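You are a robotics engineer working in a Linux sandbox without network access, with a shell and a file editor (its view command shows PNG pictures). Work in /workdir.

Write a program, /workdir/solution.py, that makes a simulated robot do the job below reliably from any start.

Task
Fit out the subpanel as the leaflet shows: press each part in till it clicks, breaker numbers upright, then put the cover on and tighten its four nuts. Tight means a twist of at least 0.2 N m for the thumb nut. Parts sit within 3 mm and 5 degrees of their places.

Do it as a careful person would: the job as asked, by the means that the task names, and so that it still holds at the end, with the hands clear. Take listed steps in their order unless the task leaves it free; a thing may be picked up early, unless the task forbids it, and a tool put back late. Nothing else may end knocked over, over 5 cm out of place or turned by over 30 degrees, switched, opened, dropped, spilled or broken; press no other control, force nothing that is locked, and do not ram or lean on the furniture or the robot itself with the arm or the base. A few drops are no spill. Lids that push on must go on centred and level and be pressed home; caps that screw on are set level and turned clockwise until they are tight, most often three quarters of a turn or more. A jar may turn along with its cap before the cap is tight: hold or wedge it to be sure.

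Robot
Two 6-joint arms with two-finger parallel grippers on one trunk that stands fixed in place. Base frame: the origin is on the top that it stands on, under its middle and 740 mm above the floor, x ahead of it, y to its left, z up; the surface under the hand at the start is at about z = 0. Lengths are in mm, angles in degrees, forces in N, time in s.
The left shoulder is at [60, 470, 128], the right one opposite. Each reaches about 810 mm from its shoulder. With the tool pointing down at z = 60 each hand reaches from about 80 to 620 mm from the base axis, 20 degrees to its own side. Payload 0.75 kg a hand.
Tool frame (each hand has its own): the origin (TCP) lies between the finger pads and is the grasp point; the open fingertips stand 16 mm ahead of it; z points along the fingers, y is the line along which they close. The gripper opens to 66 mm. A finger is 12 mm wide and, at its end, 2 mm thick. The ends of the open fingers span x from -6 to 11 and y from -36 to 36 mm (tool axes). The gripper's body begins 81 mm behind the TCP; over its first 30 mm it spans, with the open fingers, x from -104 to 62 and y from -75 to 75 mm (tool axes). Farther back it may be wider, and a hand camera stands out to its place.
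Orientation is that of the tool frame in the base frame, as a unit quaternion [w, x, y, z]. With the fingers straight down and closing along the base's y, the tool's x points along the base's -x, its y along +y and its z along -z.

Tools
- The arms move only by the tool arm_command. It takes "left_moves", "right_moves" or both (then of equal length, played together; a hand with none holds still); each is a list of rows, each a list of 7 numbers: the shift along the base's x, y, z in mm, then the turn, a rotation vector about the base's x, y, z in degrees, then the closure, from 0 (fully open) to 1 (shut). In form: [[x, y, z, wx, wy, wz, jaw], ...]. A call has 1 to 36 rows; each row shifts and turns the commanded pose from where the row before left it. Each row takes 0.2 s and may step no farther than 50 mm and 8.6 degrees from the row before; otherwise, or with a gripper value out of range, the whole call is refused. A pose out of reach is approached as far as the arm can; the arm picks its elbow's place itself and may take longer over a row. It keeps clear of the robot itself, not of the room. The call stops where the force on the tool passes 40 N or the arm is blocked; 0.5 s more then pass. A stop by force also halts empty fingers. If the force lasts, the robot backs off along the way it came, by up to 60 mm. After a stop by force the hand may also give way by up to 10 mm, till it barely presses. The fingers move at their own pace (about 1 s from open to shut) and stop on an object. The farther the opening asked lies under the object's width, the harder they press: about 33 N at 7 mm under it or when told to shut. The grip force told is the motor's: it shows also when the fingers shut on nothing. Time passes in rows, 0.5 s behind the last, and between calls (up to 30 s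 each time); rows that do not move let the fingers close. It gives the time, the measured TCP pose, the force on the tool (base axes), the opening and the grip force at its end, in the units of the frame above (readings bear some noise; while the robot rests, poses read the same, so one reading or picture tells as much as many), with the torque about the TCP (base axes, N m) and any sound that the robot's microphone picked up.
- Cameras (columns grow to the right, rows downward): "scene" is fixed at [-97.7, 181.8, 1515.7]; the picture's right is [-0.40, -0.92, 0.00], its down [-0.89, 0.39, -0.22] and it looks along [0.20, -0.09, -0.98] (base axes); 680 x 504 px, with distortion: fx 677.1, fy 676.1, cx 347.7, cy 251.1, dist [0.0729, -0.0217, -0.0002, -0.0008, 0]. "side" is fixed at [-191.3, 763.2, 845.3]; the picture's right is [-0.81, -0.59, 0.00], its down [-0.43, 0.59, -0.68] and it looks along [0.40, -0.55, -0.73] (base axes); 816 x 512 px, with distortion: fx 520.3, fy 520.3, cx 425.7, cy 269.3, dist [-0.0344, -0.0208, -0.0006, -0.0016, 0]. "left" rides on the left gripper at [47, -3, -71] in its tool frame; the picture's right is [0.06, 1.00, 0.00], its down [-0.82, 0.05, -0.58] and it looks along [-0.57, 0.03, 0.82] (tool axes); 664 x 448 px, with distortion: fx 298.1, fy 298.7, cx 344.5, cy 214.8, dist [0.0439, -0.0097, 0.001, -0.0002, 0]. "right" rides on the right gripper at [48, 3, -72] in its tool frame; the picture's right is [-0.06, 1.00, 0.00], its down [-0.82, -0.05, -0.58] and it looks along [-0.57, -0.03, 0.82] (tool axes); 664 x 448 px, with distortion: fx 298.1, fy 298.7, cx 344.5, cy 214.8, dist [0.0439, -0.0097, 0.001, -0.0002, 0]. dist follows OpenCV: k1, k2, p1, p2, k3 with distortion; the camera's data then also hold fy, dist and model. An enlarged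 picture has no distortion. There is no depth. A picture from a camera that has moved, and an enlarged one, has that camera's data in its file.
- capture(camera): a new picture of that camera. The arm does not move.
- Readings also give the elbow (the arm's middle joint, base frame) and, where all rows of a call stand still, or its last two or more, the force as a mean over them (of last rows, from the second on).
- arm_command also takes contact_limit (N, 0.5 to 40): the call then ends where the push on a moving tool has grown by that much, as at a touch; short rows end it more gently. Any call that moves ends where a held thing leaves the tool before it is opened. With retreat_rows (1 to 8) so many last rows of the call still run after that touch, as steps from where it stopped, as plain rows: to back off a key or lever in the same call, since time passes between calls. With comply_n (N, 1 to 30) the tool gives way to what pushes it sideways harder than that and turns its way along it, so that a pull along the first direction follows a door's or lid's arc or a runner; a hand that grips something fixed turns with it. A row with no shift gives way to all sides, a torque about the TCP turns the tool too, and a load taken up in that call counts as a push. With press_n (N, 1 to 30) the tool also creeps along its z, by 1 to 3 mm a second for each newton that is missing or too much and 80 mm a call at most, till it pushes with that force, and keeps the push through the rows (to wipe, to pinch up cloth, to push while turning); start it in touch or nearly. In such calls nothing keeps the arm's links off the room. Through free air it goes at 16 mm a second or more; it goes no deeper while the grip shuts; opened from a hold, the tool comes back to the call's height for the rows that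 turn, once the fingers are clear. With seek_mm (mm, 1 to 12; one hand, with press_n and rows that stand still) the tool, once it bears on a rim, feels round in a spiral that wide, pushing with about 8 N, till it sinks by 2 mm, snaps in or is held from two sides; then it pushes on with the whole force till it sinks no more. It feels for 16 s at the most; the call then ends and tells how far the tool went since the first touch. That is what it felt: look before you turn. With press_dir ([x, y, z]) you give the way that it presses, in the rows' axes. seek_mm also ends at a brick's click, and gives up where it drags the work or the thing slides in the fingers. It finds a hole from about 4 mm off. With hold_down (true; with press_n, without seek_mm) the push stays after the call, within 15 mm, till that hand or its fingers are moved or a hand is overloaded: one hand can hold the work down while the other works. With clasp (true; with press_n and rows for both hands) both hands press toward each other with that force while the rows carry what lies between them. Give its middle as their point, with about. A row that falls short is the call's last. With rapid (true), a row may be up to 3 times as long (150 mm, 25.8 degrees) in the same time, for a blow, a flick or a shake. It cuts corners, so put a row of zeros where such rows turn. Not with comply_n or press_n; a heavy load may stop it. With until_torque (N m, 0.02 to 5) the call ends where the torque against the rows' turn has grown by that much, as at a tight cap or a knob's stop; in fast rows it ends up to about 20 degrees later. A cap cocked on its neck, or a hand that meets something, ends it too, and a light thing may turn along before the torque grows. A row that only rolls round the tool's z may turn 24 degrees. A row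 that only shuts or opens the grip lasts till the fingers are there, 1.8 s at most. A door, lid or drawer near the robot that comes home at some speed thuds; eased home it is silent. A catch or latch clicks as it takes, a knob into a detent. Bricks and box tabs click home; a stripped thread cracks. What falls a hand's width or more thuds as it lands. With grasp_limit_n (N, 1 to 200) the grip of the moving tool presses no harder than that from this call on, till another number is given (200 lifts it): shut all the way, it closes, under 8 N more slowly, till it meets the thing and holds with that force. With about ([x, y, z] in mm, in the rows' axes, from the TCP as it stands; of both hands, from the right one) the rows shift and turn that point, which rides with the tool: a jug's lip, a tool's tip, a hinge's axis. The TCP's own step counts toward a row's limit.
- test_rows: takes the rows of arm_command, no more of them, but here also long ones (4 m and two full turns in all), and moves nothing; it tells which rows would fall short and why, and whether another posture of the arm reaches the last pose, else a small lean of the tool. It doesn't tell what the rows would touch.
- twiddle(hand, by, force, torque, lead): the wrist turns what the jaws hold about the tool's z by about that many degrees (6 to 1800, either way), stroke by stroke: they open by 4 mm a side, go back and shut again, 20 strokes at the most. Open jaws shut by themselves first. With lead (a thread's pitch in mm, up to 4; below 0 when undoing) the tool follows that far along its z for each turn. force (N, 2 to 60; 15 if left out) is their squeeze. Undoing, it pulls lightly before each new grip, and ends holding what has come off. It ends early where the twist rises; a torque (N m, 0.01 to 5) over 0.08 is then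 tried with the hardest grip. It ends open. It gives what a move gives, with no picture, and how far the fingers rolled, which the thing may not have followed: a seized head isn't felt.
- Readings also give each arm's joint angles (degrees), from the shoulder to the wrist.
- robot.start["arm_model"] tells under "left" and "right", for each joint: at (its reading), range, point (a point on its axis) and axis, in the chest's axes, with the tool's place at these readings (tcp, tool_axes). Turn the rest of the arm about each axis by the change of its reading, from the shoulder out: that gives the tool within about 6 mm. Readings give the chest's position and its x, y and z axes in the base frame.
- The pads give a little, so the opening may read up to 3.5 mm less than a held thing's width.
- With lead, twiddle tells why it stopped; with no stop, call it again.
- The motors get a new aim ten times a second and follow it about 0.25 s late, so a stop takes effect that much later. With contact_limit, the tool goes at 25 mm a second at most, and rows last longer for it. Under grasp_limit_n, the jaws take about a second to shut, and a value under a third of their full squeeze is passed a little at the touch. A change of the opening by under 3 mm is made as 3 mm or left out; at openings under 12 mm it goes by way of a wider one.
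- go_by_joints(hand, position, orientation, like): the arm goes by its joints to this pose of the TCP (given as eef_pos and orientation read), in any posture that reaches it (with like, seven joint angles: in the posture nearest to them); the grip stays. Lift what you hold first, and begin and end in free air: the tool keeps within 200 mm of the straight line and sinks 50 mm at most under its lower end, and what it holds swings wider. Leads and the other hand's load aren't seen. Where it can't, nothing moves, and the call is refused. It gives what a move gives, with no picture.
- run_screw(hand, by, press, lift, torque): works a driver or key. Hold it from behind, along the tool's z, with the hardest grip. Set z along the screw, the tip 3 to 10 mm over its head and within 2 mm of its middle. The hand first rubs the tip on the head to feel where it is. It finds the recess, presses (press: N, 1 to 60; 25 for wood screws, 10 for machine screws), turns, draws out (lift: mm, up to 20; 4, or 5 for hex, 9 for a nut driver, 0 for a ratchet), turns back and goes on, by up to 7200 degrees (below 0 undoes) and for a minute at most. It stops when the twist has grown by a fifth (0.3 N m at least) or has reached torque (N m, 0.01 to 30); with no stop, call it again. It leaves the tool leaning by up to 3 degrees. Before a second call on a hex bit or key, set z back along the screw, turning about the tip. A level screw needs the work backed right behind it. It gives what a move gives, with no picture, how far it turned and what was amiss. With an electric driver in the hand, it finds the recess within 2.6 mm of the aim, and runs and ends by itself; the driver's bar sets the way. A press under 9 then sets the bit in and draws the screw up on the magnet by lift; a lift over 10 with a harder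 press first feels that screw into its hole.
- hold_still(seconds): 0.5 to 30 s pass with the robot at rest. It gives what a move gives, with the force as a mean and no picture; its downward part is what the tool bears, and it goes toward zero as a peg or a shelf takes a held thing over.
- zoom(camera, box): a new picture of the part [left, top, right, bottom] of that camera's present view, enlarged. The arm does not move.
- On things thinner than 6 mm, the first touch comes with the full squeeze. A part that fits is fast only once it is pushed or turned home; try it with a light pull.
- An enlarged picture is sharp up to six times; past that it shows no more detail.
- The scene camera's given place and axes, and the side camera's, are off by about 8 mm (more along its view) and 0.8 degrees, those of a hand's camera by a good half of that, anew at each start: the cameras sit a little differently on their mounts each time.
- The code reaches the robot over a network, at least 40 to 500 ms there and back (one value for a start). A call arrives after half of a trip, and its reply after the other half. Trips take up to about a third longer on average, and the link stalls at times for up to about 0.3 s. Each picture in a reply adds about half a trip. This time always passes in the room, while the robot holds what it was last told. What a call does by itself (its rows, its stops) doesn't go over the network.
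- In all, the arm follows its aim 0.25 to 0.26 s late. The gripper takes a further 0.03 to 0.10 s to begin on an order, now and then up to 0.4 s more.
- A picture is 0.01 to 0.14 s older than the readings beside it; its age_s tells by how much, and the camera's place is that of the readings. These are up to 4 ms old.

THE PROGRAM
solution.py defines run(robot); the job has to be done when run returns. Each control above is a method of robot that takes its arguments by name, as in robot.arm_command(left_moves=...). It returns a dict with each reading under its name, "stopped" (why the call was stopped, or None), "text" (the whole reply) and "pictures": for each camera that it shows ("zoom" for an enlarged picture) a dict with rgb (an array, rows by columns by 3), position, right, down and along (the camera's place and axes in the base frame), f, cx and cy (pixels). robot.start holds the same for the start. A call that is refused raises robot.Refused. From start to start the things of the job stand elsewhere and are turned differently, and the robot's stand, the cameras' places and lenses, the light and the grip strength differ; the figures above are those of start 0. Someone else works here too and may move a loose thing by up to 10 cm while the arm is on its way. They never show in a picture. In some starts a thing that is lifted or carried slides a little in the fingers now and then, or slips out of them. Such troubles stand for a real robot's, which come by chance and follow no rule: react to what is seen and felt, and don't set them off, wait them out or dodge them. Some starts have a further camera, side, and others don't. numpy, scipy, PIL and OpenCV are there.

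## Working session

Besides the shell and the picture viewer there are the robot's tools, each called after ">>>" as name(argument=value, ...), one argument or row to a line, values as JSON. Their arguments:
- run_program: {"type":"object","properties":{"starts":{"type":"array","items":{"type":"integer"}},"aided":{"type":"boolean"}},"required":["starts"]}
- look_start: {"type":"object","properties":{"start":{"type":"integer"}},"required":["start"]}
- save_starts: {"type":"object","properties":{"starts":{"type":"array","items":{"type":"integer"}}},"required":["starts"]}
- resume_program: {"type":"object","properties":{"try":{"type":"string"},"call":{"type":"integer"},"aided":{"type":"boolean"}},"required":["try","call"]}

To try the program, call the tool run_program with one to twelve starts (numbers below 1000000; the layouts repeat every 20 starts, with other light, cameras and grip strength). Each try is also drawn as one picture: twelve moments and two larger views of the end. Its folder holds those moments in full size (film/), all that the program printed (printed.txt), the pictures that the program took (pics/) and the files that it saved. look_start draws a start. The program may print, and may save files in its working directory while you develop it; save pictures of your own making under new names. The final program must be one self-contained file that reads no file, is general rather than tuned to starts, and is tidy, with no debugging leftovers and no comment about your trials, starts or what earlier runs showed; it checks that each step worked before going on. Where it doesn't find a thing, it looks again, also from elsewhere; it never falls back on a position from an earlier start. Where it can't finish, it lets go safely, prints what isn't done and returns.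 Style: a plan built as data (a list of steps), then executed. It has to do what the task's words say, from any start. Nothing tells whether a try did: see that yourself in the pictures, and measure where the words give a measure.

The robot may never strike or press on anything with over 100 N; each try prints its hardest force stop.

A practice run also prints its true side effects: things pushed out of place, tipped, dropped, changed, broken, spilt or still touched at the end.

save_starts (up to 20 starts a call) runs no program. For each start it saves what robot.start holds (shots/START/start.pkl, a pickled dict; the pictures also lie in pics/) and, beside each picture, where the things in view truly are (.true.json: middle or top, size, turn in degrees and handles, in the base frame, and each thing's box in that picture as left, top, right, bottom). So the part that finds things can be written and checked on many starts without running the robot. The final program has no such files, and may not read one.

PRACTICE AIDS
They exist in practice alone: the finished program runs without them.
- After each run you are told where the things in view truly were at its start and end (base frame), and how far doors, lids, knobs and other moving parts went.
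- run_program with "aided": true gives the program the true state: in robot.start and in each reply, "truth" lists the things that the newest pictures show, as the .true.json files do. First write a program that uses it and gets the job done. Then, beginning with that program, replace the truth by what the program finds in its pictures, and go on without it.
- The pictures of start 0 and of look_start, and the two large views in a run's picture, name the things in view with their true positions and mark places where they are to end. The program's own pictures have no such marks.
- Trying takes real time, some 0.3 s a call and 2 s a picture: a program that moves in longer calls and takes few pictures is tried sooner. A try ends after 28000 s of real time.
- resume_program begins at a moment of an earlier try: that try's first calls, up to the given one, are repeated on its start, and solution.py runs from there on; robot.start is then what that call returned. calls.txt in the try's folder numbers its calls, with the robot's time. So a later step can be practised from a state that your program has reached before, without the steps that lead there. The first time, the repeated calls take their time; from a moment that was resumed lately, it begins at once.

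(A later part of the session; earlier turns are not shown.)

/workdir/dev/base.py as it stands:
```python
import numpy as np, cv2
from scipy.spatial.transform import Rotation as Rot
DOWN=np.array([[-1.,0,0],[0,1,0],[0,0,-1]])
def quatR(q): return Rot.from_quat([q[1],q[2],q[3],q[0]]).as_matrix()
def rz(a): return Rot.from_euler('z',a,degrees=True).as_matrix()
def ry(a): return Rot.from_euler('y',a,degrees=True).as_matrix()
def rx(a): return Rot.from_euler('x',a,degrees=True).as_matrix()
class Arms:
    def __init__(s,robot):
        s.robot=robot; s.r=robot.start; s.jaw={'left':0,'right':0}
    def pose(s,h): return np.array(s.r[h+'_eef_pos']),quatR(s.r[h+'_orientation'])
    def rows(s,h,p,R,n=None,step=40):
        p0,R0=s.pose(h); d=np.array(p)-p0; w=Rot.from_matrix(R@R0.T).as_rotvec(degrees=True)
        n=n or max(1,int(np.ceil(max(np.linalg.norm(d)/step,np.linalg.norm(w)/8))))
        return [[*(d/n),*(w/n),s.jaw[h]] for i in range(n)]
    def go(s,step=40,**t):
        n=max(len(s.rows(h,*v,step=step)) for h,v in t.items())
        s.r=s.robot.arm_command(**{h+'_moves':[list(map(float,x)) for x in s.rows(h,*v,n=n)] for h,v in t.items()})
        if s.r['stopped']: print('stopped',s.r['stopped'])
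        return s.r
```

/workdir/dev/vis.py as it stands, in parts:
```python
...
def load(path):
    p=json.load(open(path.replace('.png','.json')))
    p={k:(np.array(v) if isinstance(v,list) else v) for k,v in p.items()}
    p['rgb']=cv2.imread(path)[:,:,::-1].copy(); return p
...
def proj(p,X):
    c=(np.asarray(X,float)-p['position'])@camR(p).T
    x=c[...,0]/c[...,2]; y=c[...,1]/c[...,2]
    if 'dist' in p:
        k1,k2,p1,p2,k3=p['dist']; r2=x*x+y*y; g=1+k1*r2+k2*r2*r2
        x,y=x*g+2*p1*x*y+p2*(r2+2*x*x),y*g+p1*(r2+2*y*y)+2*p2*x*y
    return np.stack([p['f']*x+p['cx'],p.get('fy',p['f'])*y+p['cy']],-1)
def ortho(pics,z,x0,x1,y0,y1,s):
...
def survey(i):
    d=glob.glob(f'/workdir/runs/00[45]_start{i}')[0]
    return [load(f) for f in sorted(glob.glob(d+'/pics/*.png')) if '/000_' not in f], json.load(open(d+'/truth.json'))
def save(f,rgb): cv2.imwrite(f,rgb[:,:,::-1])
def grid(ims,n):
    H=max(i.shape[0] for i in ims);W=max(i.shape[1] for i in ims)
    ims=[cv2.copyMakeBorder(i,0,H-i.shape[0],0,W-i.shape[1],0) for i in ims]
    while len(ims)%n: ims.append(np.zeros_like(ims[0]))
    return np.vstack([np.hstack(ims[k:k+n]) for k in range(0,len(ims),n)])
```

>>> run_program(
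  starts=[1],
)

```text
start 1: the program ran to its end; ended at 19 s after 15 calls; force stops 0; side effects: none; picture: runs/007_start1/film.png
truly, at the start (base frame, mm): panel cover middle [262.0, 230.0, 13.0], turned -113.0 degrees; cable bushing middle [505.0, -328.0, 11.0], turned -85.0 degrees; cable bushing middle [508.0, -384.0, 11.0], turned -105.0 degrees; cable bushing middle [506.0, -480.0, 11.0], turned -95.0 degrees; neutral bar middle [254.0, -615.0, 13.0], turned -35.0 degrees; ground bar middle [346.0, -613.0, 13.0], turned -23.0 degrees; lug cover middle [554.0, -539.0, 12.0], turned -82.0 degrees; lug cover middle [554.0, -597.0, 12.0], turned -119.0 degrees; double breaker middle [360.0, -515.0, 35.0], turned -101.0 degrees; red breaker middle [231.0, -538.0, 35.0], turned -85.0 degrees; blue breaker middle [384.0, -428.0, 35.0], turned -97.0 degrees; yellow breaker middle [195.0, -364.0, 35.0], turned -80.0 degrees; red breaker middle [232.0, -465.0, 35.0], turned -81.0 degrees; red breaker middle [275.0, -416.0, 35.0], turned -91.0 degrees; blue breaker middle [346.0, -366.0, 35.0], turned -87.0 degrees; thumb nut middle [521.0, 18.0, 8.0], turned -65.0 degrees
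truly, at the end (base frame, mm): panel cover middle [262.0, 230.0, 13.0], turned -113.0 degrees; cable bushing middle [505.0, -328.0, 11.0], turned -85.0 degrees; cable bushing middle [508.0, -384.0, 11.0], turned -105.0 degrees; cable bushing middle [506.0, -480.0, 11.0], turned -95.0 degrees; neutral bar middle [254.0, -615.0, 13.0], turned -35.0 degrees; ground bar middle [346.0, -613.0, 13.0], turned -23.0 degrees; lug cover middle [554.0, -539.0, 12.0], turned -82.0 degrees; lug cover middle [554.0, -597.0, 12.0], turned -119.0 degrees; double breaker middle [360.0, -515.0, 35.0], turned -101.0 degrees; red breaker middle [231.0, -538.0, 35.0], turned -85.0 degrees; blue breaker middle [384.0, -428.0, 35.0], turned -97.0 degrees; yellow breaker middle [195.0, -364.0, 35.0], turned -80.0 degrees; red breaker middle [232.0, -465.0, 35.0], turned -81.0 degrees; red breaker middle [275.0, -416.0, 35.0], turned -91.0 degrees; blue breaker middle [346.0, -366.0, 35.0], turned -87.0 degrees; thumb nut middle [521.0, 18.0, 8.0], turned -65.0 degrees
```

```bash
cd /workdir/dev; python3 - <<'E'
from vis import *
fs=[f for f in sorted(glob.glob('../runs/007_start1/pics/*.png')) if '/000_' not in f]
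print([f[-13:] for f in fs])
def lab(f):
    im=load(f)['rgb']; im=(255*(im/255.)**.6).astype(np.uint8); cv2.putText(im,f.split('/')[-1][:3],(5,440),0,.7,(255,255,0),2); return im
save('/tmp/a.png',grid([lab(fs[i]) for i in (0,1,2,3,4,8)],2))
E
```

```text
['/004_left.png', '/005_zoom.png', '/007_zoom.png', '/009_zoom.png', '010_right.png', '/013_zoom.png', '014_right.png', '/016_zoom.png', '017_right.png']
```

View /tmp/a.png

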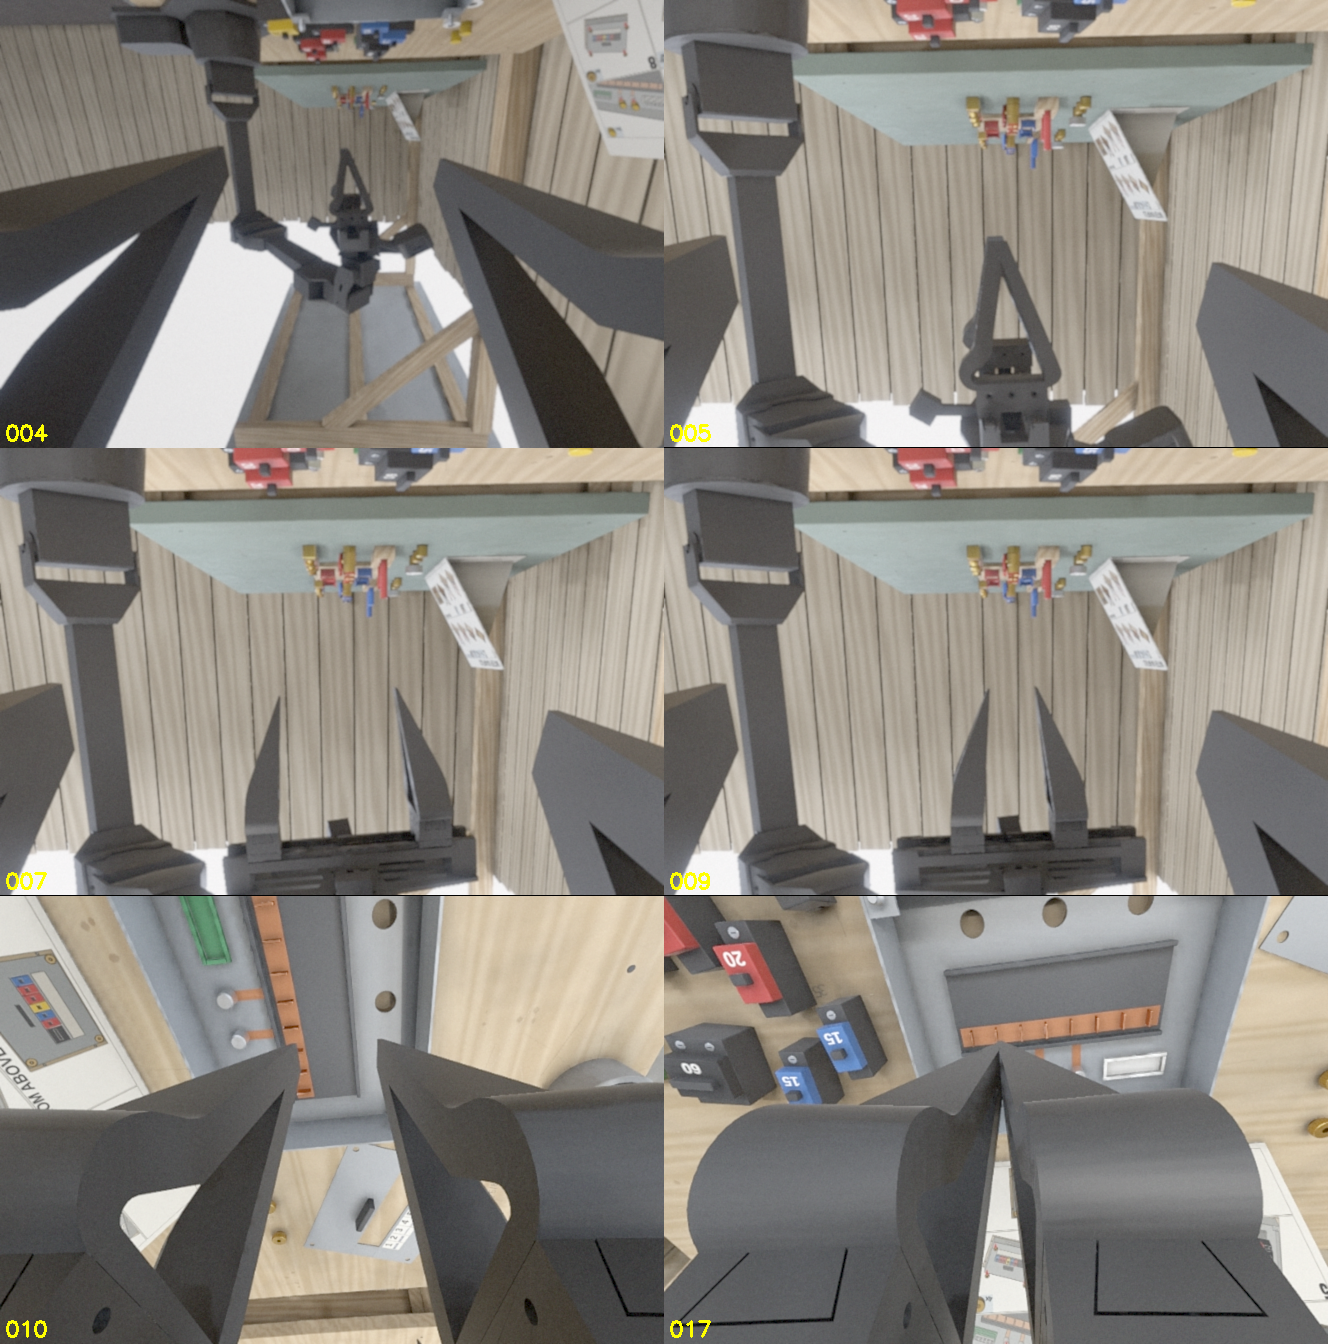

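```bash
cd /workdir/dev; python3 - <<'E'
from vis import *
P,t=survey(15)
print(P[0]['position'])
s=3.4
im=ortho(P,20,190,480,-130,230,s)
for x in range(200,480,20):
    v=int((480-x)*s); cv2.line(im,(0,v),(12,v),(255,255,0)); cv2.putText(im,str(x),(14,v+4),0,.4,(255,255,0))
for y in range(-120,230,20):
    u=int((230-y)*s); cv2.line(im,(u,0),(u,12),(255,255,0)); cv2.putText(im,str(y),(u-10,24),0,.4,(255,255,0))
save('/tmp/a.png',im)
E
```

```text
[ 3.6090e+02 -1.0000e-01  1.1994e+03]
```

View /tmp/a.png

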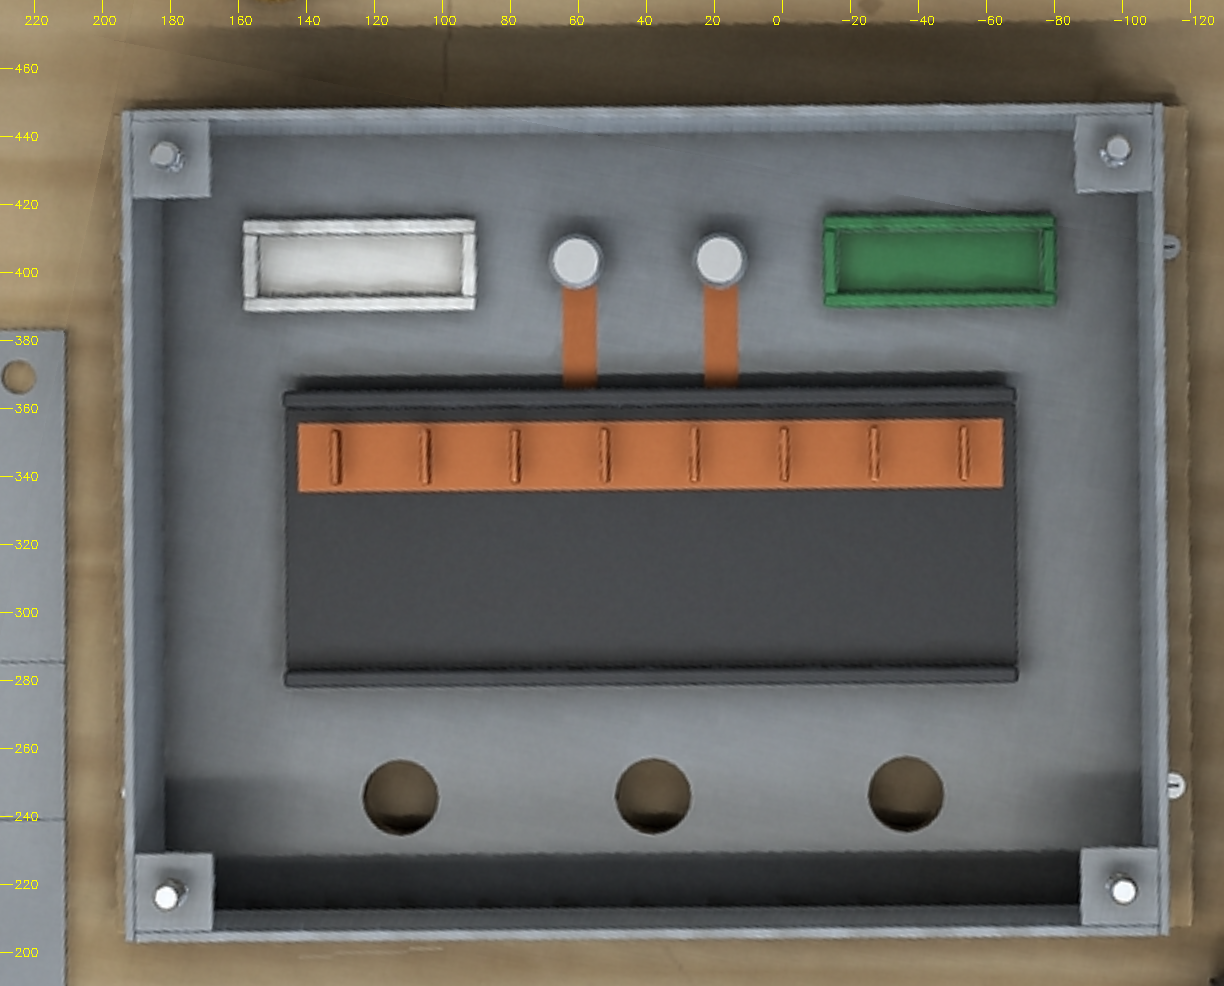

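```bash
cd /workdir/dev; cat > geo.py <<'E'
import numpy as np, cv2
from scipy.spatial.transform import Rotation


# ---------------------------------------------------------------- poses

def pose(position=(0, 0, 0), rotation=None):
    T = np.eye(4)
    T[:3, 3] = position
    if rotation is not None:
        T[:3, :3] = rotation
    return T


def turn(*degrees):
    """Rotation matrix of a rotation vector in degrees."""
    return Rotation.from_rotvec(np.ravel(degrees).astype(float), degrees=True).as_matrix()


def angles(R):
    return Rotation.from_matrix(R[:3, :3]).as_rotvec(degrees=True)


def inv(T):
    return pose(-T[:3, :3].T @ T[:3, 3], T[:3, :3].T)


def apply(T, points):
    return np.asarray(points, float) @ T[:3, :3].T + T[:3, 3]


def nudge(six):
    return pose(six[:3], turn(six[3:]))


def six(T):
    return np.r_[T[:3, 3], angles(T)]


def unit(v):
    return v / np.maximum(np.linalg.norm(v, axis=-1, keepdims=True), 1e-9)


# ---------------------------------------------------------------- shapes

def tone(rgb):
    """Colours in a space where a change of light is only an offset: brightness and two hues."""
    mix = np.array([[0.2, 0.2, 0.2], [0.7, -0.7, 0.0], [0.4, 0.4, -0.8]], np.float32)
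    return np.log(np.asarray(rgb, np.float32) + 14) @ mix.T


BOX_EDGES = [(a, a | bit) for bit in (1, 2, 4) for a in range(8) if not a & bit]
BOX_FACES = [(0, 2, 6, 4), (1, 3, 7, 5), (0, 1, 5, 4), (2, 3, 7, 6), (0, 1, 3, 2), (4, 5, 7, 6)]


def box(x, y, z, colour, weight=1.0):
    return np.array([(a, b, c) for c in z for b in y for a in x], float), colour, weight


class Shape:
    """Six-sided blocks (8 corners, colour, weight) and upright drums (x, y, radius, low, high, colour, weight)."""

    def __init__(self, blocks=(), drums=(), spacing=3.0, counts=None):
        self.corners = np.array([b[0] for b in blocks], float).reshape(-1, 8, 3)
        self.drums = np.array([d[:5] for d in drums], float).reshape(-1, 5)
        solids = list(blocks) + list(drums)
        self.colours = np.array([s[-2] for s in solids], float)
        self.weights = np.array([s[-1] for s in solids], float)
        faces = self.corners[:, BOX_FACES]
        normals = unit(np.cross(faces[:, :, 2] - faces[:, :, 0], faces[:, :, 3] - faces[:, :, 1]))
        outward = faces.mean(2) - self.corners.mean(1)[:, None]
        self.normals = normals * np.sign((normals * outward).sum(-1, keepdims=True))
        self.offsets = (self.normals * faces.mean(2)).sum(-1)
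        self.counts = []
        points, tangents, owner = [], [], []

        def steps(length):
            n = counts[len(self.counts)] if counts else max(1, int(round(length / spacing)))
            self.counts.append(n)
            return (np.arange(n)[:, None] + 0.5) / n

        for i, c in enumerate(self.corners):
            for a, b in BOX_EDGES:
                t = steps(np.linalg.norm(c[b] - c[a]))
                points.append(c[a] + t * (c[b] - c[a]))
                tangents.append(np.tile(unit(c[b] - c[a]), (len(t), 1)))
                owner += [i] * len(t)
        for i, (x, y, r, low, high) in enumerate(self.drums):
            for z in (low, high):
                a = 2 * np.pi * steps(2 * np.pi * r + 10 * spacing)[:, 0]
                points.append(np.c_[x + r * np.cos(a), y + r * np.sin(a), z + 0 * a])
                tangents.append(np.c_[-np.sin(a), np.cos(a), 0 * a])
                owner += [len(self.corners) + i] * len(a)
        self.points, self.tangents, self.owner = np.vstack(points), np.vstack(tangents), np.array(owner)

    def outline(self, eye):
        """Points on the edges, with the drums' flanks as seen from eye: places, directions, weights."""
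        points, tangents, owner = [self.points], [self.tangents], [self.owner]
        for i, (x, y, r, low, high) in enumerate(self.drums):
            away = np.hypot(eye[0] - x, eye[1] - y)
            side = np.arccos(min(r / max(away, 1e-6), 1.0))
            a = np.arctan2(eye[1] - y, eye[0] - x) + np.repeat([side, -side], 5)
            z = np.tile(low + (high - low) * np.linspace(0.15, 0.85, 5), 2)
            points.append(np.c_[x + r * np.cos(a), y + r * np.sin(a), z])
            tangents.append(np.tile([0.0, 0.0, 1.0], (10, 1)))
            owner.append(np.full(10, len(self.corners) + i))
        return np.vstack(points), np.vstack(tangents), self.weights[np.concatenate(owner)]

    def cast(self, eye, rays):
        """Where rays from eye first meet the shape: distance, solid and surface normal."""
        n, rays = len(rays), np.where(np.abs(rays) < 1e-9, 1e-9, rays)
        depth, solid, normal = np.full(n, np.inf), np.zeros(n, int), np.zeros((n, 3))
        for i, (normals, offsets) in enumerate(zip(self.normals, self.offsets)):
            rate = normals @ rays.T
            t = (offsets - normals @ eye)[:, None] / np.where(np.abs(rate) < 1e-12, 1e-12, rate)
            entry = np.where(rate < 0, t, -np.inf)
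            near, far = entry.max(0), np.where(rate >= 0, t, np.inf).min(0)
            hit = (near <= far) & (near > 0) & (near < depth)
            depth[hit], solid[hit], normal[hit] = near[hit], i, normals[entry[:, hit].argmax(0)]
        flat = (rays[:, :2] ** 2).sum(1)
        for i, (x, y, r, low, high) in enumerate(self.drums):
            off = eye[:2] - (x, y)
            middle = -(rays[:, :2] @ off) / flat
            half = middle ** 2 - (off @ off - r * r) / flat
            root = np.sqrt(np.maximum(half, 0))
            a, b = (low - eye[2]) / rays[:, 2], (high - eye[2]) / rays[:, 2]
            near = np.maximum(middle - root, np.minimum(a, b))
            hit = (half > 0) & (near <= np.minimum(middle + root, np.maximum(a, b))) & (near > 0) & (near < depth)
            flank = np.c_[(off + near[hit, None] * rays[hit, :2]) / r, np.zeros(hit.sum())]
            lid = np.outer(-np.sign(rays[hit, 2]), (0, 0, 1))
            depth[hit], solid[hit] = near[hit], len(self.corners) + i
            normal[hit] = np.where((near > middle - root)[hit, None], lid, flank)
        return depth, solid, normal


# ---------------------------------------------------------------- pictures

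class Picture:
    """A camera's picture with its lens; poses are those of things in the camera's frame."""

    def __init__(self, data):
        self.rgb = np.asarray(data["rgb"])
        self.size = np.array(self.rgb.shape[1::-1])
        self.focal = np.array([data["f"], data.get("fy", data["f"])], float)
        self.centre = np.array([data["cx"], data["cy"]], float) + PIXEL_SHIFT
        self.dist = np.asarray(data.get("dist", np.zeros(5)), float)
        u, _, v = np.linalg.svd(np.array([data["right"], data["down"], data["along"]], float).T)
        self.place = pose(data["position"], u @ v)
        self.blurred = {}

    def tones(self, blur):
        if blur not in self.blurred:
            self.blurred[blur] = tone(cv2.GaussianBlur(self.rgb.astype(np.float32), (0, 0), blur))
        return self.blurred[blur]

    def project(self, points):
        flat = points[..., :2] / np.maximum(points[..., 2:], 1e-3)
        x, y = flat[..., 0], flat[..., 1]
        k1, k2, p1, p2, k3 = self.dist
        r2 = np.minimum(x * x + y * y, 3.0)
        gain = 1 + r2 * (k1 + r2 * (k2 + r2 * k3))
        bent = np.stack([x * gain + 2 * p1 * x * y + p2 * (r2 + 2 * x * x),
                         y * gain + 2 * p2 * x * y + p1 * (r2 + 2 * y * y)], -1)
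        return bent * self.focal + self.centre

    def rays(self, pixels):
        points = np.ones(np.shape(pixels)[:-1] + (3,))
        points[..., :2] = (pixels - self.centre) / self.focal
        for _ in range(4):
            points[..., :2] += (pixels - self.project(points)) / self.focal
        return unit(points)

    def inside(self, pixels, margin=3):
        return ((pixels >= margin) & (pixels <= self.size - 1 - margin)).all(-1)

    def sample(self, image, pixels):
        grid = pixels.reshape(len(pixels), -1, 2).astype(np.float32)
        values = cv2.remap(image, grid, None, cv2.INTER_LINEAR, borderMode=cv2.BORDER_REPLICATE)
        return values.reshape(pixels.shape[:-1] + image.shape[2:])


PIXEL_SHIFT = -0.5
WOOD = (165, 140, 100)


def trace(scene, rays, up, ground=WOOD):
    """What rays of the camera meet in a scene of (shape, pose): distance and tone."""
    depth, colour = np.full(len(rays), np.inf), np.tile(np.array(ground, float), (len(rays), 1))
    for shape, T in scene:
        back = inv(T)
        d, solid, normal = shape.cast(back[:3, 3], rays @ T[:3, :3])
        hit = d < depth
        light = 0.7 + 0.3 * np.clip(normal[hit] @ (back[:3, :3] @ up), 0, 1)
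        depth[hit], colour[hit] = d[hit], shape.colours[solid[hit]] * light[:, None]
    return depth, tone(colour)


class Edges:
    """The edges of a shape that a picture should show, and the step of tone across each."""

    def __init__(self, picture, shape, T, others=(), up=None, gap=1.5, ground=WOOD):
        self.picture = picture
        scene, up = [(shape, T), *others], T[:3, 2] if up is None else up
        points, tangents, weights = shape.outline(inv(T)[:3, 3])
        seen = apply(T, points)
        index = np.flatnonzero((weights > 0) & (seen[:, 2] > 8) & picture.inside(picture.project(seen)))
        depth, _ = trace(scene, unit(seen[index]), up)
        index = index[depth > np.linalg.norm(seen[index], axis=1) - 0.15]
        self.points, self.tangents = points[index], tangents[index]
        pixels, normals = self.at(T)
        plus, minus = (trace(scene, picture.rays(pixels + s * gap * normals), up, ground)[1] for s in (1, -1))
        keep = np.linalg.norm(plus - minus, axis=1) > 0.06
        self.index, self.steps = index[keep], (plus - minus)[keep]
        self.points, self.tangents, self.weights = points[self.index], tangents[self.index], weights[self.index]
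        self.weights = self.weights * np.clip(np.linalg.norm(self.steps, axis=1) / 0.35, 0.25, 1)

    def at(self, T):
        pixels = self.picture.project(apply(T, self.points))
        along = unit(self.picture.project(apply(T, self.points + 0.1 * self.tangents)) - pixels)
        return pixels, along[:, ::-1] * (1, -1)

    def likeness(self, steps):
        """How well seen steps of tone (edges, trials, 3) agree with the expected ones, from -1 to 1."""
        want = self.steps[:, None]
        return 2 * (steps * want).sum(-1) / ((steps ** 2).sum(-1) + (want ** 2).sum(-1) + 0.005)

    def search(self, T, reach):
        """Looks across each edge for its step: the offsets found in pixels and how sure they are."""
        pixels, normals = self.at(T)
        blur = 0.7 if reach <= 5 else 1.2
        offsets = np.arange(-reach - 2, reach + 2.01, 0.5)
        strip = self.picture.sample(self.picture.tones(blur), pixels[:, None] + offsets[:, None] * normals[:, None])
        slope = ((strip[:, 5:-3] - strip[:, 3:-5]) * unit(self.steps)[:, None]).sum(-1)
        alike = self.likeness(strip[:, 8:] - strip[:, :-8])
        offsets = offsets[4:-4]
        peak = (slope[:, 1:-1] >= slope[:, :-2]) & (slope[:, 1:-1] > slope[:, 2:]) & (slope[:, 1:-1] > 0.01)
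        merit = peak * alike[:, 1:-1] * (1 - 0.5 * (offsets[1:-1] / reach) ** 2)
        best, rows = merit.argmax(1) + 1, np.arange(len(pixels))
        a, b, c = slope[rows, best - 1], slope[rows, best], slope[rows, best + 1]
        found = offsets[best] + 0.25 * np.clip((a - c) / np.minimum(a - 2 * b + c, -1e-9), -1, 1)
        sure = np.clip((alike[rows, best] - 0.25) / 0.4, 0, 1) * (merit.max(1) > 0)
        return pixels + found[:, None] * normals, normals, sure


def fit(picture, shape, T, spread, others=(), up=None, reaches=(8, 5, 3, 2), pivot=(0, 0, 0), prior=None, ground=WOOD):
    """Moves a shape onto its edges in the picture. spread is how far it may be off the prior along and
    about its own axes through pivot. Returns its pose, the share of its edges found and the covariance."""
    prior = T if prior is None else prior
    shift, score, covariance = pose(pivot), 0.0, np.diag(np.square(spread))
    stiffness = np.diag(1 / np.square(spread))
    for i, reach in enumerate(reaches):
        if i % 2 == 0:
            edges = Edges(picture, shape, T, others, up, ground=ground)
            if len(edges.points) < 8:
                return T, 0.0, covariance
        goals, normals, sure = edges.search(T, reach)
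        arms = edges.points - pivot
        for _ in range(4):
            seen = apply(T, edges.points)
            pixels = picture.project(seen)
            miss = ((goals - pixels) * normals).sum(1)
            slopes = np.stack([((picture.project(seen + 0.01 * T[:3, k]) - pixels) * normals).sum(1) * 100
                               for k in range(3)], 1)
            J = np.c_[slopes, np.radians(np.cross(arms, slopes))]
            w = edges.weights * sure / (1 + (miss / (0.3 * reach)) ** 2) ** 2
            normal = J.T @ (J * w[:, None]) + stiffness
            drift = six(inv(T @ shift) @ prior @ shift)
            T = T @ shift @ nudge(np.linalg.solve(normal, J.T @ (w * miss) + stiffness @ drift)) @ inv(shift)
        score = (edges.weights * sure * (np.abs(miss) < 1.2)).sum() / edges.weights.sum()
        covariance = np.linalg.inv(normal)
    return T, score, covariance


def sweep(picture, shape, T, reach, rolls=(0,), others=(), up=None, step=2):
    """Slides the shape's edges over the picture, by turning the camera; returns the pose where they agree best."""
    edges = Edges(picture, shape, T, others, up, gap=2.5)
    if len(edges.points) < 8:
        return T
    keep = np.linspace(0, len(edges.points) - 1, min(len(edges.points), 250)).astype(int)
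    edges.points, edges.tangents, edges.steps, edges.weights = (
        a[keep] for a in (edges.points, edges.tangents, edges.steps, edges.weights))
    ticks = np.degrees(np.arange(-reach, reach + 0.1, step) / picture.focal[0])
    turns = np.array([(a, b, c) for a in ticks for b in ticks for c in rolls])
    trials = Rotation.from_rotvec(turns, degrees=True).as_matrix()
    _, normals = edges.at(T)
    seen, tones, scores = apply(T, edges.points), picture.tones(1.5), []
    for chunk in np.array_split(trials, len(trials) // 2000 + 1):
        pixels = picture.project(np.einsum("kij,nj->nki", chunk, seen, optimize=True).astype(np.float32))
        across = 2.5 * normals[:, None]
        alike = edges.likeness(picture.sample(tones, pixels + across) - picture.sample(tones, pixels - across))
        scores.append(edges.weights @ np.maximum(alike, 0))
    return pose(rotation=trials[np.concatenate(scores).argmax()]) @ T
E
cat > models.py <<'E'
from geo import *
GREY,DARK,COPPER,GREEN,WHITE,STEEL,HOLE=(135,140,148),(62,63,66),(190,110,65),(45,115,62),(205,205,205),(190,192,196),(85,70,48)
P0=dict(H=60.,F=14.,wx=118.,wy=148.,t=3.,px0=-50.,px1=38.,py=108.,ph=20.,rw=5.,rh=26.,bx0=8.,bx1=28.,by=104.,bh=21.,sx0=10.,sx1=26.,sh=32.,st=1.2,pitch=26.,
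 hx=-82.,hy=75.,hr=11.,kx=75.,ky=85.,kl=34.,kw=13.,kt=4.,kh=22.,kf=15.,ly=21.,lx=75.,lr=7.5,lh=30.,cw=5.,cb=22.,ux=105.,uy=135.,ur=3.5,uh=76.,ct=54.)
def panel(p,counts=None):
    g=type('o',(),p); B=[];D=[]
    B.append(box((-g.wx+1,g.wx-1),(-g.wy+1,g.wy-1),(0,g.F),GREY,0))
    for s in (1,-1):
        B.append(box((s*(g.wx-g.t),s*g.wx),(-g.wy,g.wy),(0,g.H),GREY,.5))
        B.append(box((-g.wx,g.wx),(s*(g.wy-g.t),s*g.wy),(0,g.H),GREY,.5))
        for r in (1,-1):
            B.append(box((s*(g.wx-g.t-g.cb),s*(g.wx-g.t)),(r*(g.wy-g.t-g.cb),r*(g.wy-g.t)),(g.ct,g.H),GREY,.5))
            D.append((s*g.ux,r*g.uy,g.ur,g.H,g.uh,STEEL,.5))
    B.append(box((g.px0,g.px1),(-g.py,g.py),(g.F,g.ph),DARK))
    B.append(box((g.px0,g.px0+g.rw),(-g.py,g.py),(g.ph,g.rh),DARK))
    B.append(box((g.px1-g.rw,g.px1),(-g.py,g.py),(g.ph,g.rh),DARK))
    B.append(box((g.bx0,g.bx1),(-g.by,g.by),(g.ph,g.bh),COPPER))
    for i in range(8):
        y=(3.5-i)*g.pitch; B.append(box((g.sx0,g.sx1),(y-g.st,y+g.st),(g.bh,g.sh),(150,75,40),.5))
    for s,c in ((1,WHITE),(-1,GREEN)):
        y=s*g.ky
        B.append(box((g.kx-g.kw,g.kx+g.kw),(y-g.kl,y+g.kl),(g.F,g.kf),c,0))
        for r in (1,-1):
            B.append(box((g.kx+r*(g.kw-g.kt),g.kx+r*g.kw),(y-g.kl,y+g.kl),(g.F,g.kh),c))
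            B.append(box((g.kx-g.kw,g.kx+g.kw),(y+r*(g.kl-g.kt),y+r*g.kl),(g.F,g.kh),c))
        B.append(box((g.px1,g.lx),(s*g.ly-g.cw,s*g.ly+g.cw),(g.F,g.F+.5),COPPER))
        D.append((g.lx,s*g.ly,g.lr,g.F,g.lh,STEEL,1))
    for y in (g.hy,0,-g.hy): D.append((g.hx,y,g.hr,g.F-.3,g.F+.02,HOLE,1))
    return Shape(B,D,4.,counts)
def draw(pic,shape,T,others=(),up=None,s=2,im=None,ground=WOOD):
    if im is None: im=cv2.resize(pic.rgb,None,fx=s,fy=s,interpolation=cv2.INTER_CUBIC)
    e=Edges(pic,shape,T,others,up,ground=ground)
    if len(e.points)<2: return im
    g,n,sure=e.search(T,2); px,_=e.at(T)
    for p,q,w in zip(px,g,sure):
        ok=w>.3 and np.linalg.norm(p-q)<1.2
        cv2.circle(im,tuple(np.round(((p+.5)*s-.5)*8).astype(int)),8,(0,255,0) if ok else (255,0,255),-1,cv2.LINE_AA,3)
    return im
E
python3 - <<'E'
from vis import *
from models import *
import pickle
# finger edges on the inner planes, from the open-hand picture
p=load('../runs/006_start1/pics/048_right.png'); pic=Picture(p)
log=pickle.load(open('../runs/006_start1/log.pkl','rb'))[19]
from base import quatR
Tt=pose(log['right_eef_pos'],quatR(log['right_orientation']))
C=inv(Tt)@pic.place; print(C.round(3))
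im=(255*(p['rgb']/255.)**.5).astype(np.uint8)
save('/tmp/a.png',cv2.resize(im[100:],None,fx=2,fy=2,interpolation=cv2.INTER_CUBIC))
E
```

```text
[[-6.0000e-02 -8.1700e-01 -5.7400e-01  4.7406e+01]
 [ 9.9800e-01 -4.9000e-02 -3.5000e-02  3.0490e+00]
 [ 0.0000e+00 -5.7500e-01  8.1800e-01 -7.1794e+01]
 [ 0.0000e+00  0.0000e+00  0.0000e+00  1.0000e+00]]
```

View /tmp/a.png

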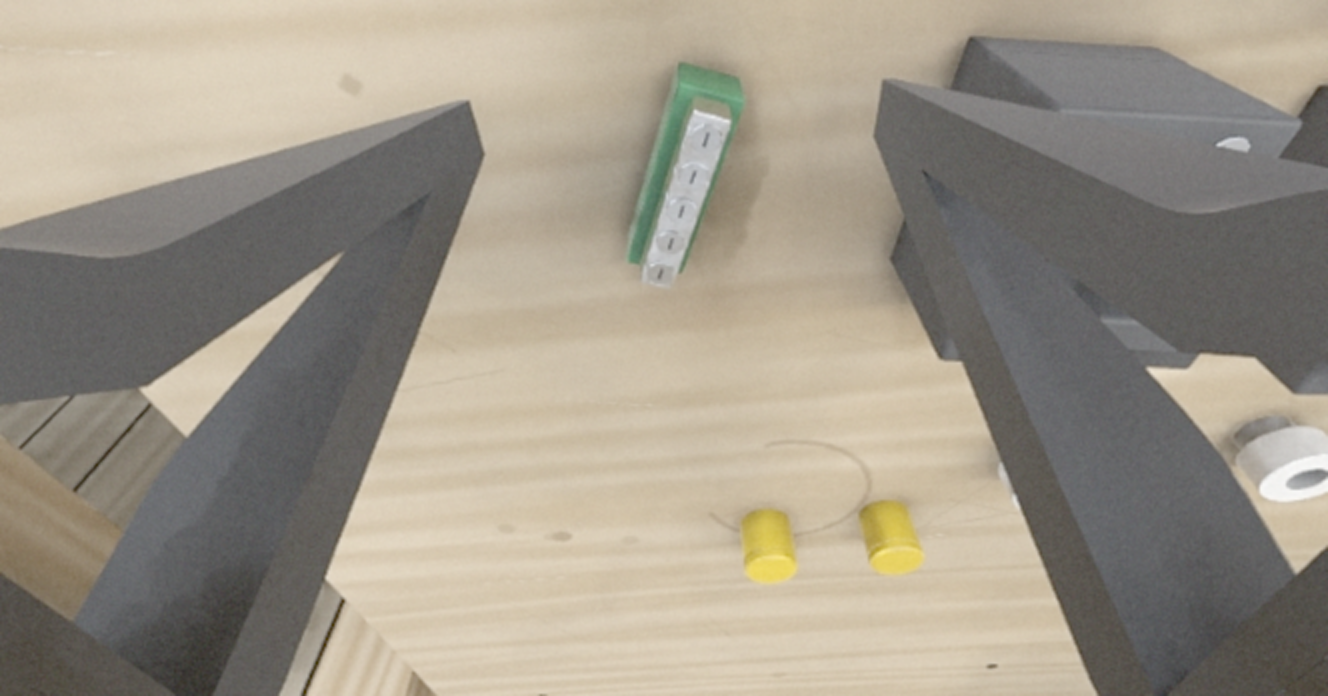

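```bash
cd /workdir/dev; python3 - <<'E'
from vis import *
from models import *
import pickle
from base import quatR
p=load('../runs/006_start1/pics/048_right.png'); pic=Picture(p)
log=pickle.load(open('../runs/006_start1/log.pkl','rb'))[19]
Tt=pose(log['right_eef_pos'],quatR(log['right_orientation']))
C=inv(Tt)@pic.place
def hit(u,v,y):
    r=C[:3,:3]@pic.rays(np.array([(u+.5)/2-.5,(v+.5)/2-.5+100])); t=(y-C[1,3])/r[1]; return (C[:3,3]+t*r).round(1)
for u,v in [(469,102),(484,153),(160,250),(283,695),(430,192),(150,383),(210,695)]: print(hit(u,v,-33))
for u,v in [(883,80),(874,135),(1170,210),(1089,695),(922,170)]: print(hit(u,v,33))
# side view pictures for taper
for k,f in ((0,'005_zoom'),(1,'007_zoom')):
    p=load(f'../runs/007_start1/pics/{f}.png'); im=(255*(p['rgb']/255.)**.5).astype(np.uint8)
    if k==0: a=im[220:448,220:500]
    else: b=im[220:448,220:500]
    print(p['f'],p['position'])
save('/tmp/a.png',cv2.resize(np.hstack([a,b]),None,fx=2.5,fy=2.5,interpolation=cv2.INTER_CUBIC))
E
```

```text
[ 12.3 -33.   15.2]
[  3.4 -33.   15.2]
[ 25.3 -33.  -39.7]
[ -9.6 -33.  -52.7]
[  8.5 -33.   -5.1]
[ 19.  -33.  -45.4]
[ -1.4 -33.  -55.2]
[ 8.5 33.  23.8]
[-1.9 33.  24.7]
[ 23.8  33.  -38.6]
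[-16.3  33.  -51.8]
[ 4.2 33.   1.3]
674.7 [298.5 202.9 228.5]
674.7 [298.1 202.7 228. ]
```

View /tmp/a.png

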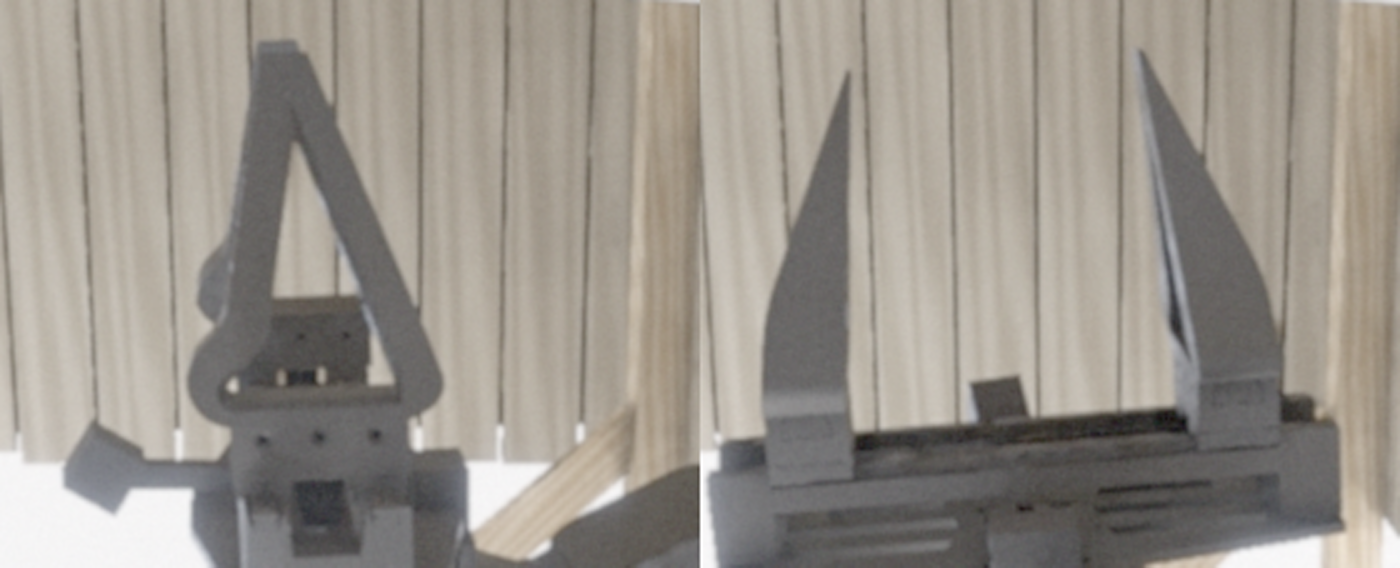

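```bash
cd /workdir/dev; cat >> models.py <<'E'

FINGER=(48,48,50)
F0=dict(x0=-1.5,x1=7.5,sn=.26,sf=.24,toe=.045,th=1.,so=.36,z=16.,gap=0.)
def fingers(p,opening,counts=None):
    g=type('o',(),p); B=[]
    def slab(s,za,zb,w,grow=0):
        c=[]
        for z,gr in ((za,0),(zb,grow)):
            d=g.z-z
            for y in (0,min(g.th+g.so*d,22)):
                for x in (g.x0-g.sf*d,g.x1+g.sn*d+gr):
                    c.append((x,s*(opening/2+g.gap+g.toe*d+y),z))
        return np.array(c),FINGER,w
    for s in (1,-1):
        B+= [slab(s,g.z,-28,1),slab(s,-28,-40,0),slab(s,-40,-46,0,7),slab(s,-46,-70,0)]
        B[-1][0][[1,3,5,7],0]+=7
    return Shape(B,[],2.,counts)

def bundle(make,p,free,obs,iters=4,reach=3,sig=3.,verbose=True):
    """obs: dicts with pic,T,others(,arg,spread,prior). Jointly refines model parameters and poses."""
    p=dict(p); p0=dict(p)
    for it in range(iters):
        A=np.eye(len(free))/sig**2; b=np.array([p0[k]-p[k] for k in free])/sig**2; tot=0;n=0;ss=0
        cache={}
        for o in obs:
            key=o.get('arg',())
            if key not in cache:
                S=make(p,*key); cache[key]=S,[make({**p,k:p[k]+1e-3},*key,counts=S.counts) for k in free]
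            S,Sd=cache[key]
            pic=o['pic']; spread=o.get('spread',[30,30,30,10,10,10]); up=o.get('up'); gr=o.get('ground',WOOD)
            T,o['score'],_=fit(pic,S,o['T'],spread,o['others'],up,reaches=(reach,2),prior=o.get('prior'),ground=gr); o['T']=T
            e=Edges(pic,S,T,o['others'],up,ground=gr); goals,normals,sure=e.search(T,reach)
            seen=apply(T,e.points); px=pic.project(seen); miss=((goals-px)*normals).sum(1)
            sl=np.stack([((pic.project(seen+.01*T[:3,k])-px)*normals).sum(1)*100 for k in range(3)],1)
            Jp=np.c_[sl,np.radians(np.cross(e.points,sl))]
            eye=inv(T)[:3,3]
            Jm=np.stack([((d.outline(eye)[0][e.index]-e.points)*sl).sum(1)*1e3 for d in Sd],1)
            w=e.weights*sure/(1+(miss/(.4*reach))**2)**2
            K=np.diag(1/np.square(spread)); drift=six(inv(T)@o.get('prior',T))
            N=Jp.T@(Jp*w[:,None])+K; C=Jm.T@(Jp*w[:,None])
            A+=Jm.T@(Jm*w[:,None])-C@np.linalg.solve(N,C.T); b+=Jm.T@(w*miss)-C@np.linalg.solve(N,Jp.T@(w*miss)+K@drift)
            ss+=(w*miss**2).sum(); n+=w.sum()
        d=np.linalg.solve(A,b)
        for k,v in zip(free,d): p[k]+=v
        if verbose: print(it,'rms',round((ss/n)**.5,3),'n',round(n),'score',np.round(np.mean([o['score'] for o in obs]),3))
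    sd=np.sqrt(np.diag(np.linalg.inv(A)))*.5
    if verbose: print(', '.join(f'{k}={p[k]:.3f}~{s:.2f}' for k,s in zip(free,sd)))
    return p
E
cat > cal_fing.py <<'E'
from vis import *
from models import *
from base import quatR
import pickle
obs=[]
p=dict(F0)
for i in range(20):
    s=pickle.load(open(f'../shots/{i}/start.pkl','rb'))
    for h in ('left','right'):
        pic=Picture(s['pictures'][h]); Tt=pose(s[h+'_eef_pos'],quatR(s[h+'_orientation']))
        T0=inv(pic.place)@Tt; S=fingers(p,66)
        best=None
        for dz in (-5,0,5):
          T=sweep(pic,S,T0@pose((0,0,dz)),30,up=-T0[:3,2],step=3)
          T=pose(T[:3,3],T0[:3,:3])
          T,sc,_=fit(pic,S,T,[4,4,4,.5,.5,.5],up=-T0[:3,2],prior=T0,reaches=(20,14,8,5,3,3),pivot=(47,0,-71))
          if best is None or sc>best[0]: best=sc,T
        obs.append(dict(pic=pic,T=best[1],others=[],arg=(66,),prior=T0,spread=[3,3,3,.4,.4,.4],up=-T0[:3,2]))
print(np.round([o['T'][0,0] for o in obs[:1]]))
p=bundle(fingers,p,['x0','x1','sn','sf','toe','th','so'],obs,4,8)
p=bundle(fingers,p,['x0','x1','sn','sf','toe','th','so'],obs,3,3)
D=np.array([six(inv(o['prior'])@o['T']) for o in obs]); print(D.mean(0).round(2),D.std(0).round(2),np.abs(D).max(0).round(1))
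print(np.round([o['score'] for o in obs],2))
save('/tmp/a.png',grid([draw(o['pic'],fingers(p,66),o['T'],up=o['up'],s=1) for o in obs[:4]],2))
E
time python3 cal_fing.py
```

```text
[0.]
0 rms 0.951 n 2812 score 0.6
1 rms 0.398 n 3374 score 0.821
2 rms 0.382 n 3382 score 0.821
3 rms 0.378 n 3372 score 0.819
x0=-1.718~0.23, x1=8.092~0.23, sn=0.238~0.00, sf=0.307~0.01, toe=0.072~0.00, th=1.389~0.06, so=0.246~0.00
0 rms 0.221 n 3294 score 0.816
1 rms 0.215 n 3303 score 0.817
2 rms 0.208 n 3319 score 0.819
x0=-1.804~0.23, x1=8.090~0.23, sn=0.226~0.00, sf=0.319~0.01, toe=0.078~0.00, th=1.511~0.06, so=0.274~0.01
[-0.01 -0.28 -0.49  0.01  0.01 -0.01] [3.92 2.85 5.71 0.24 0.3  0.24] [ 9.9  6.3 12.8  0.5  0.7  0.6]
[0.89 0.97 0.8  0.84 0.83 0.88 0.81 0.82 0.92 0.8  0.85 0.81 0.81 0.71
 0.84 0.68 0.83 0.79 0.87 0.67 0.81 0.72 0.93 0.97 0.8  0.69 0.83 0.88
 0.99 0.98 0.91 0.78 0.79 0.71 0.88 0.97 0.43 0.63 0.81 0.83]
real	0m13.737s
user	0m12.664s
sys	0m1.095s
```

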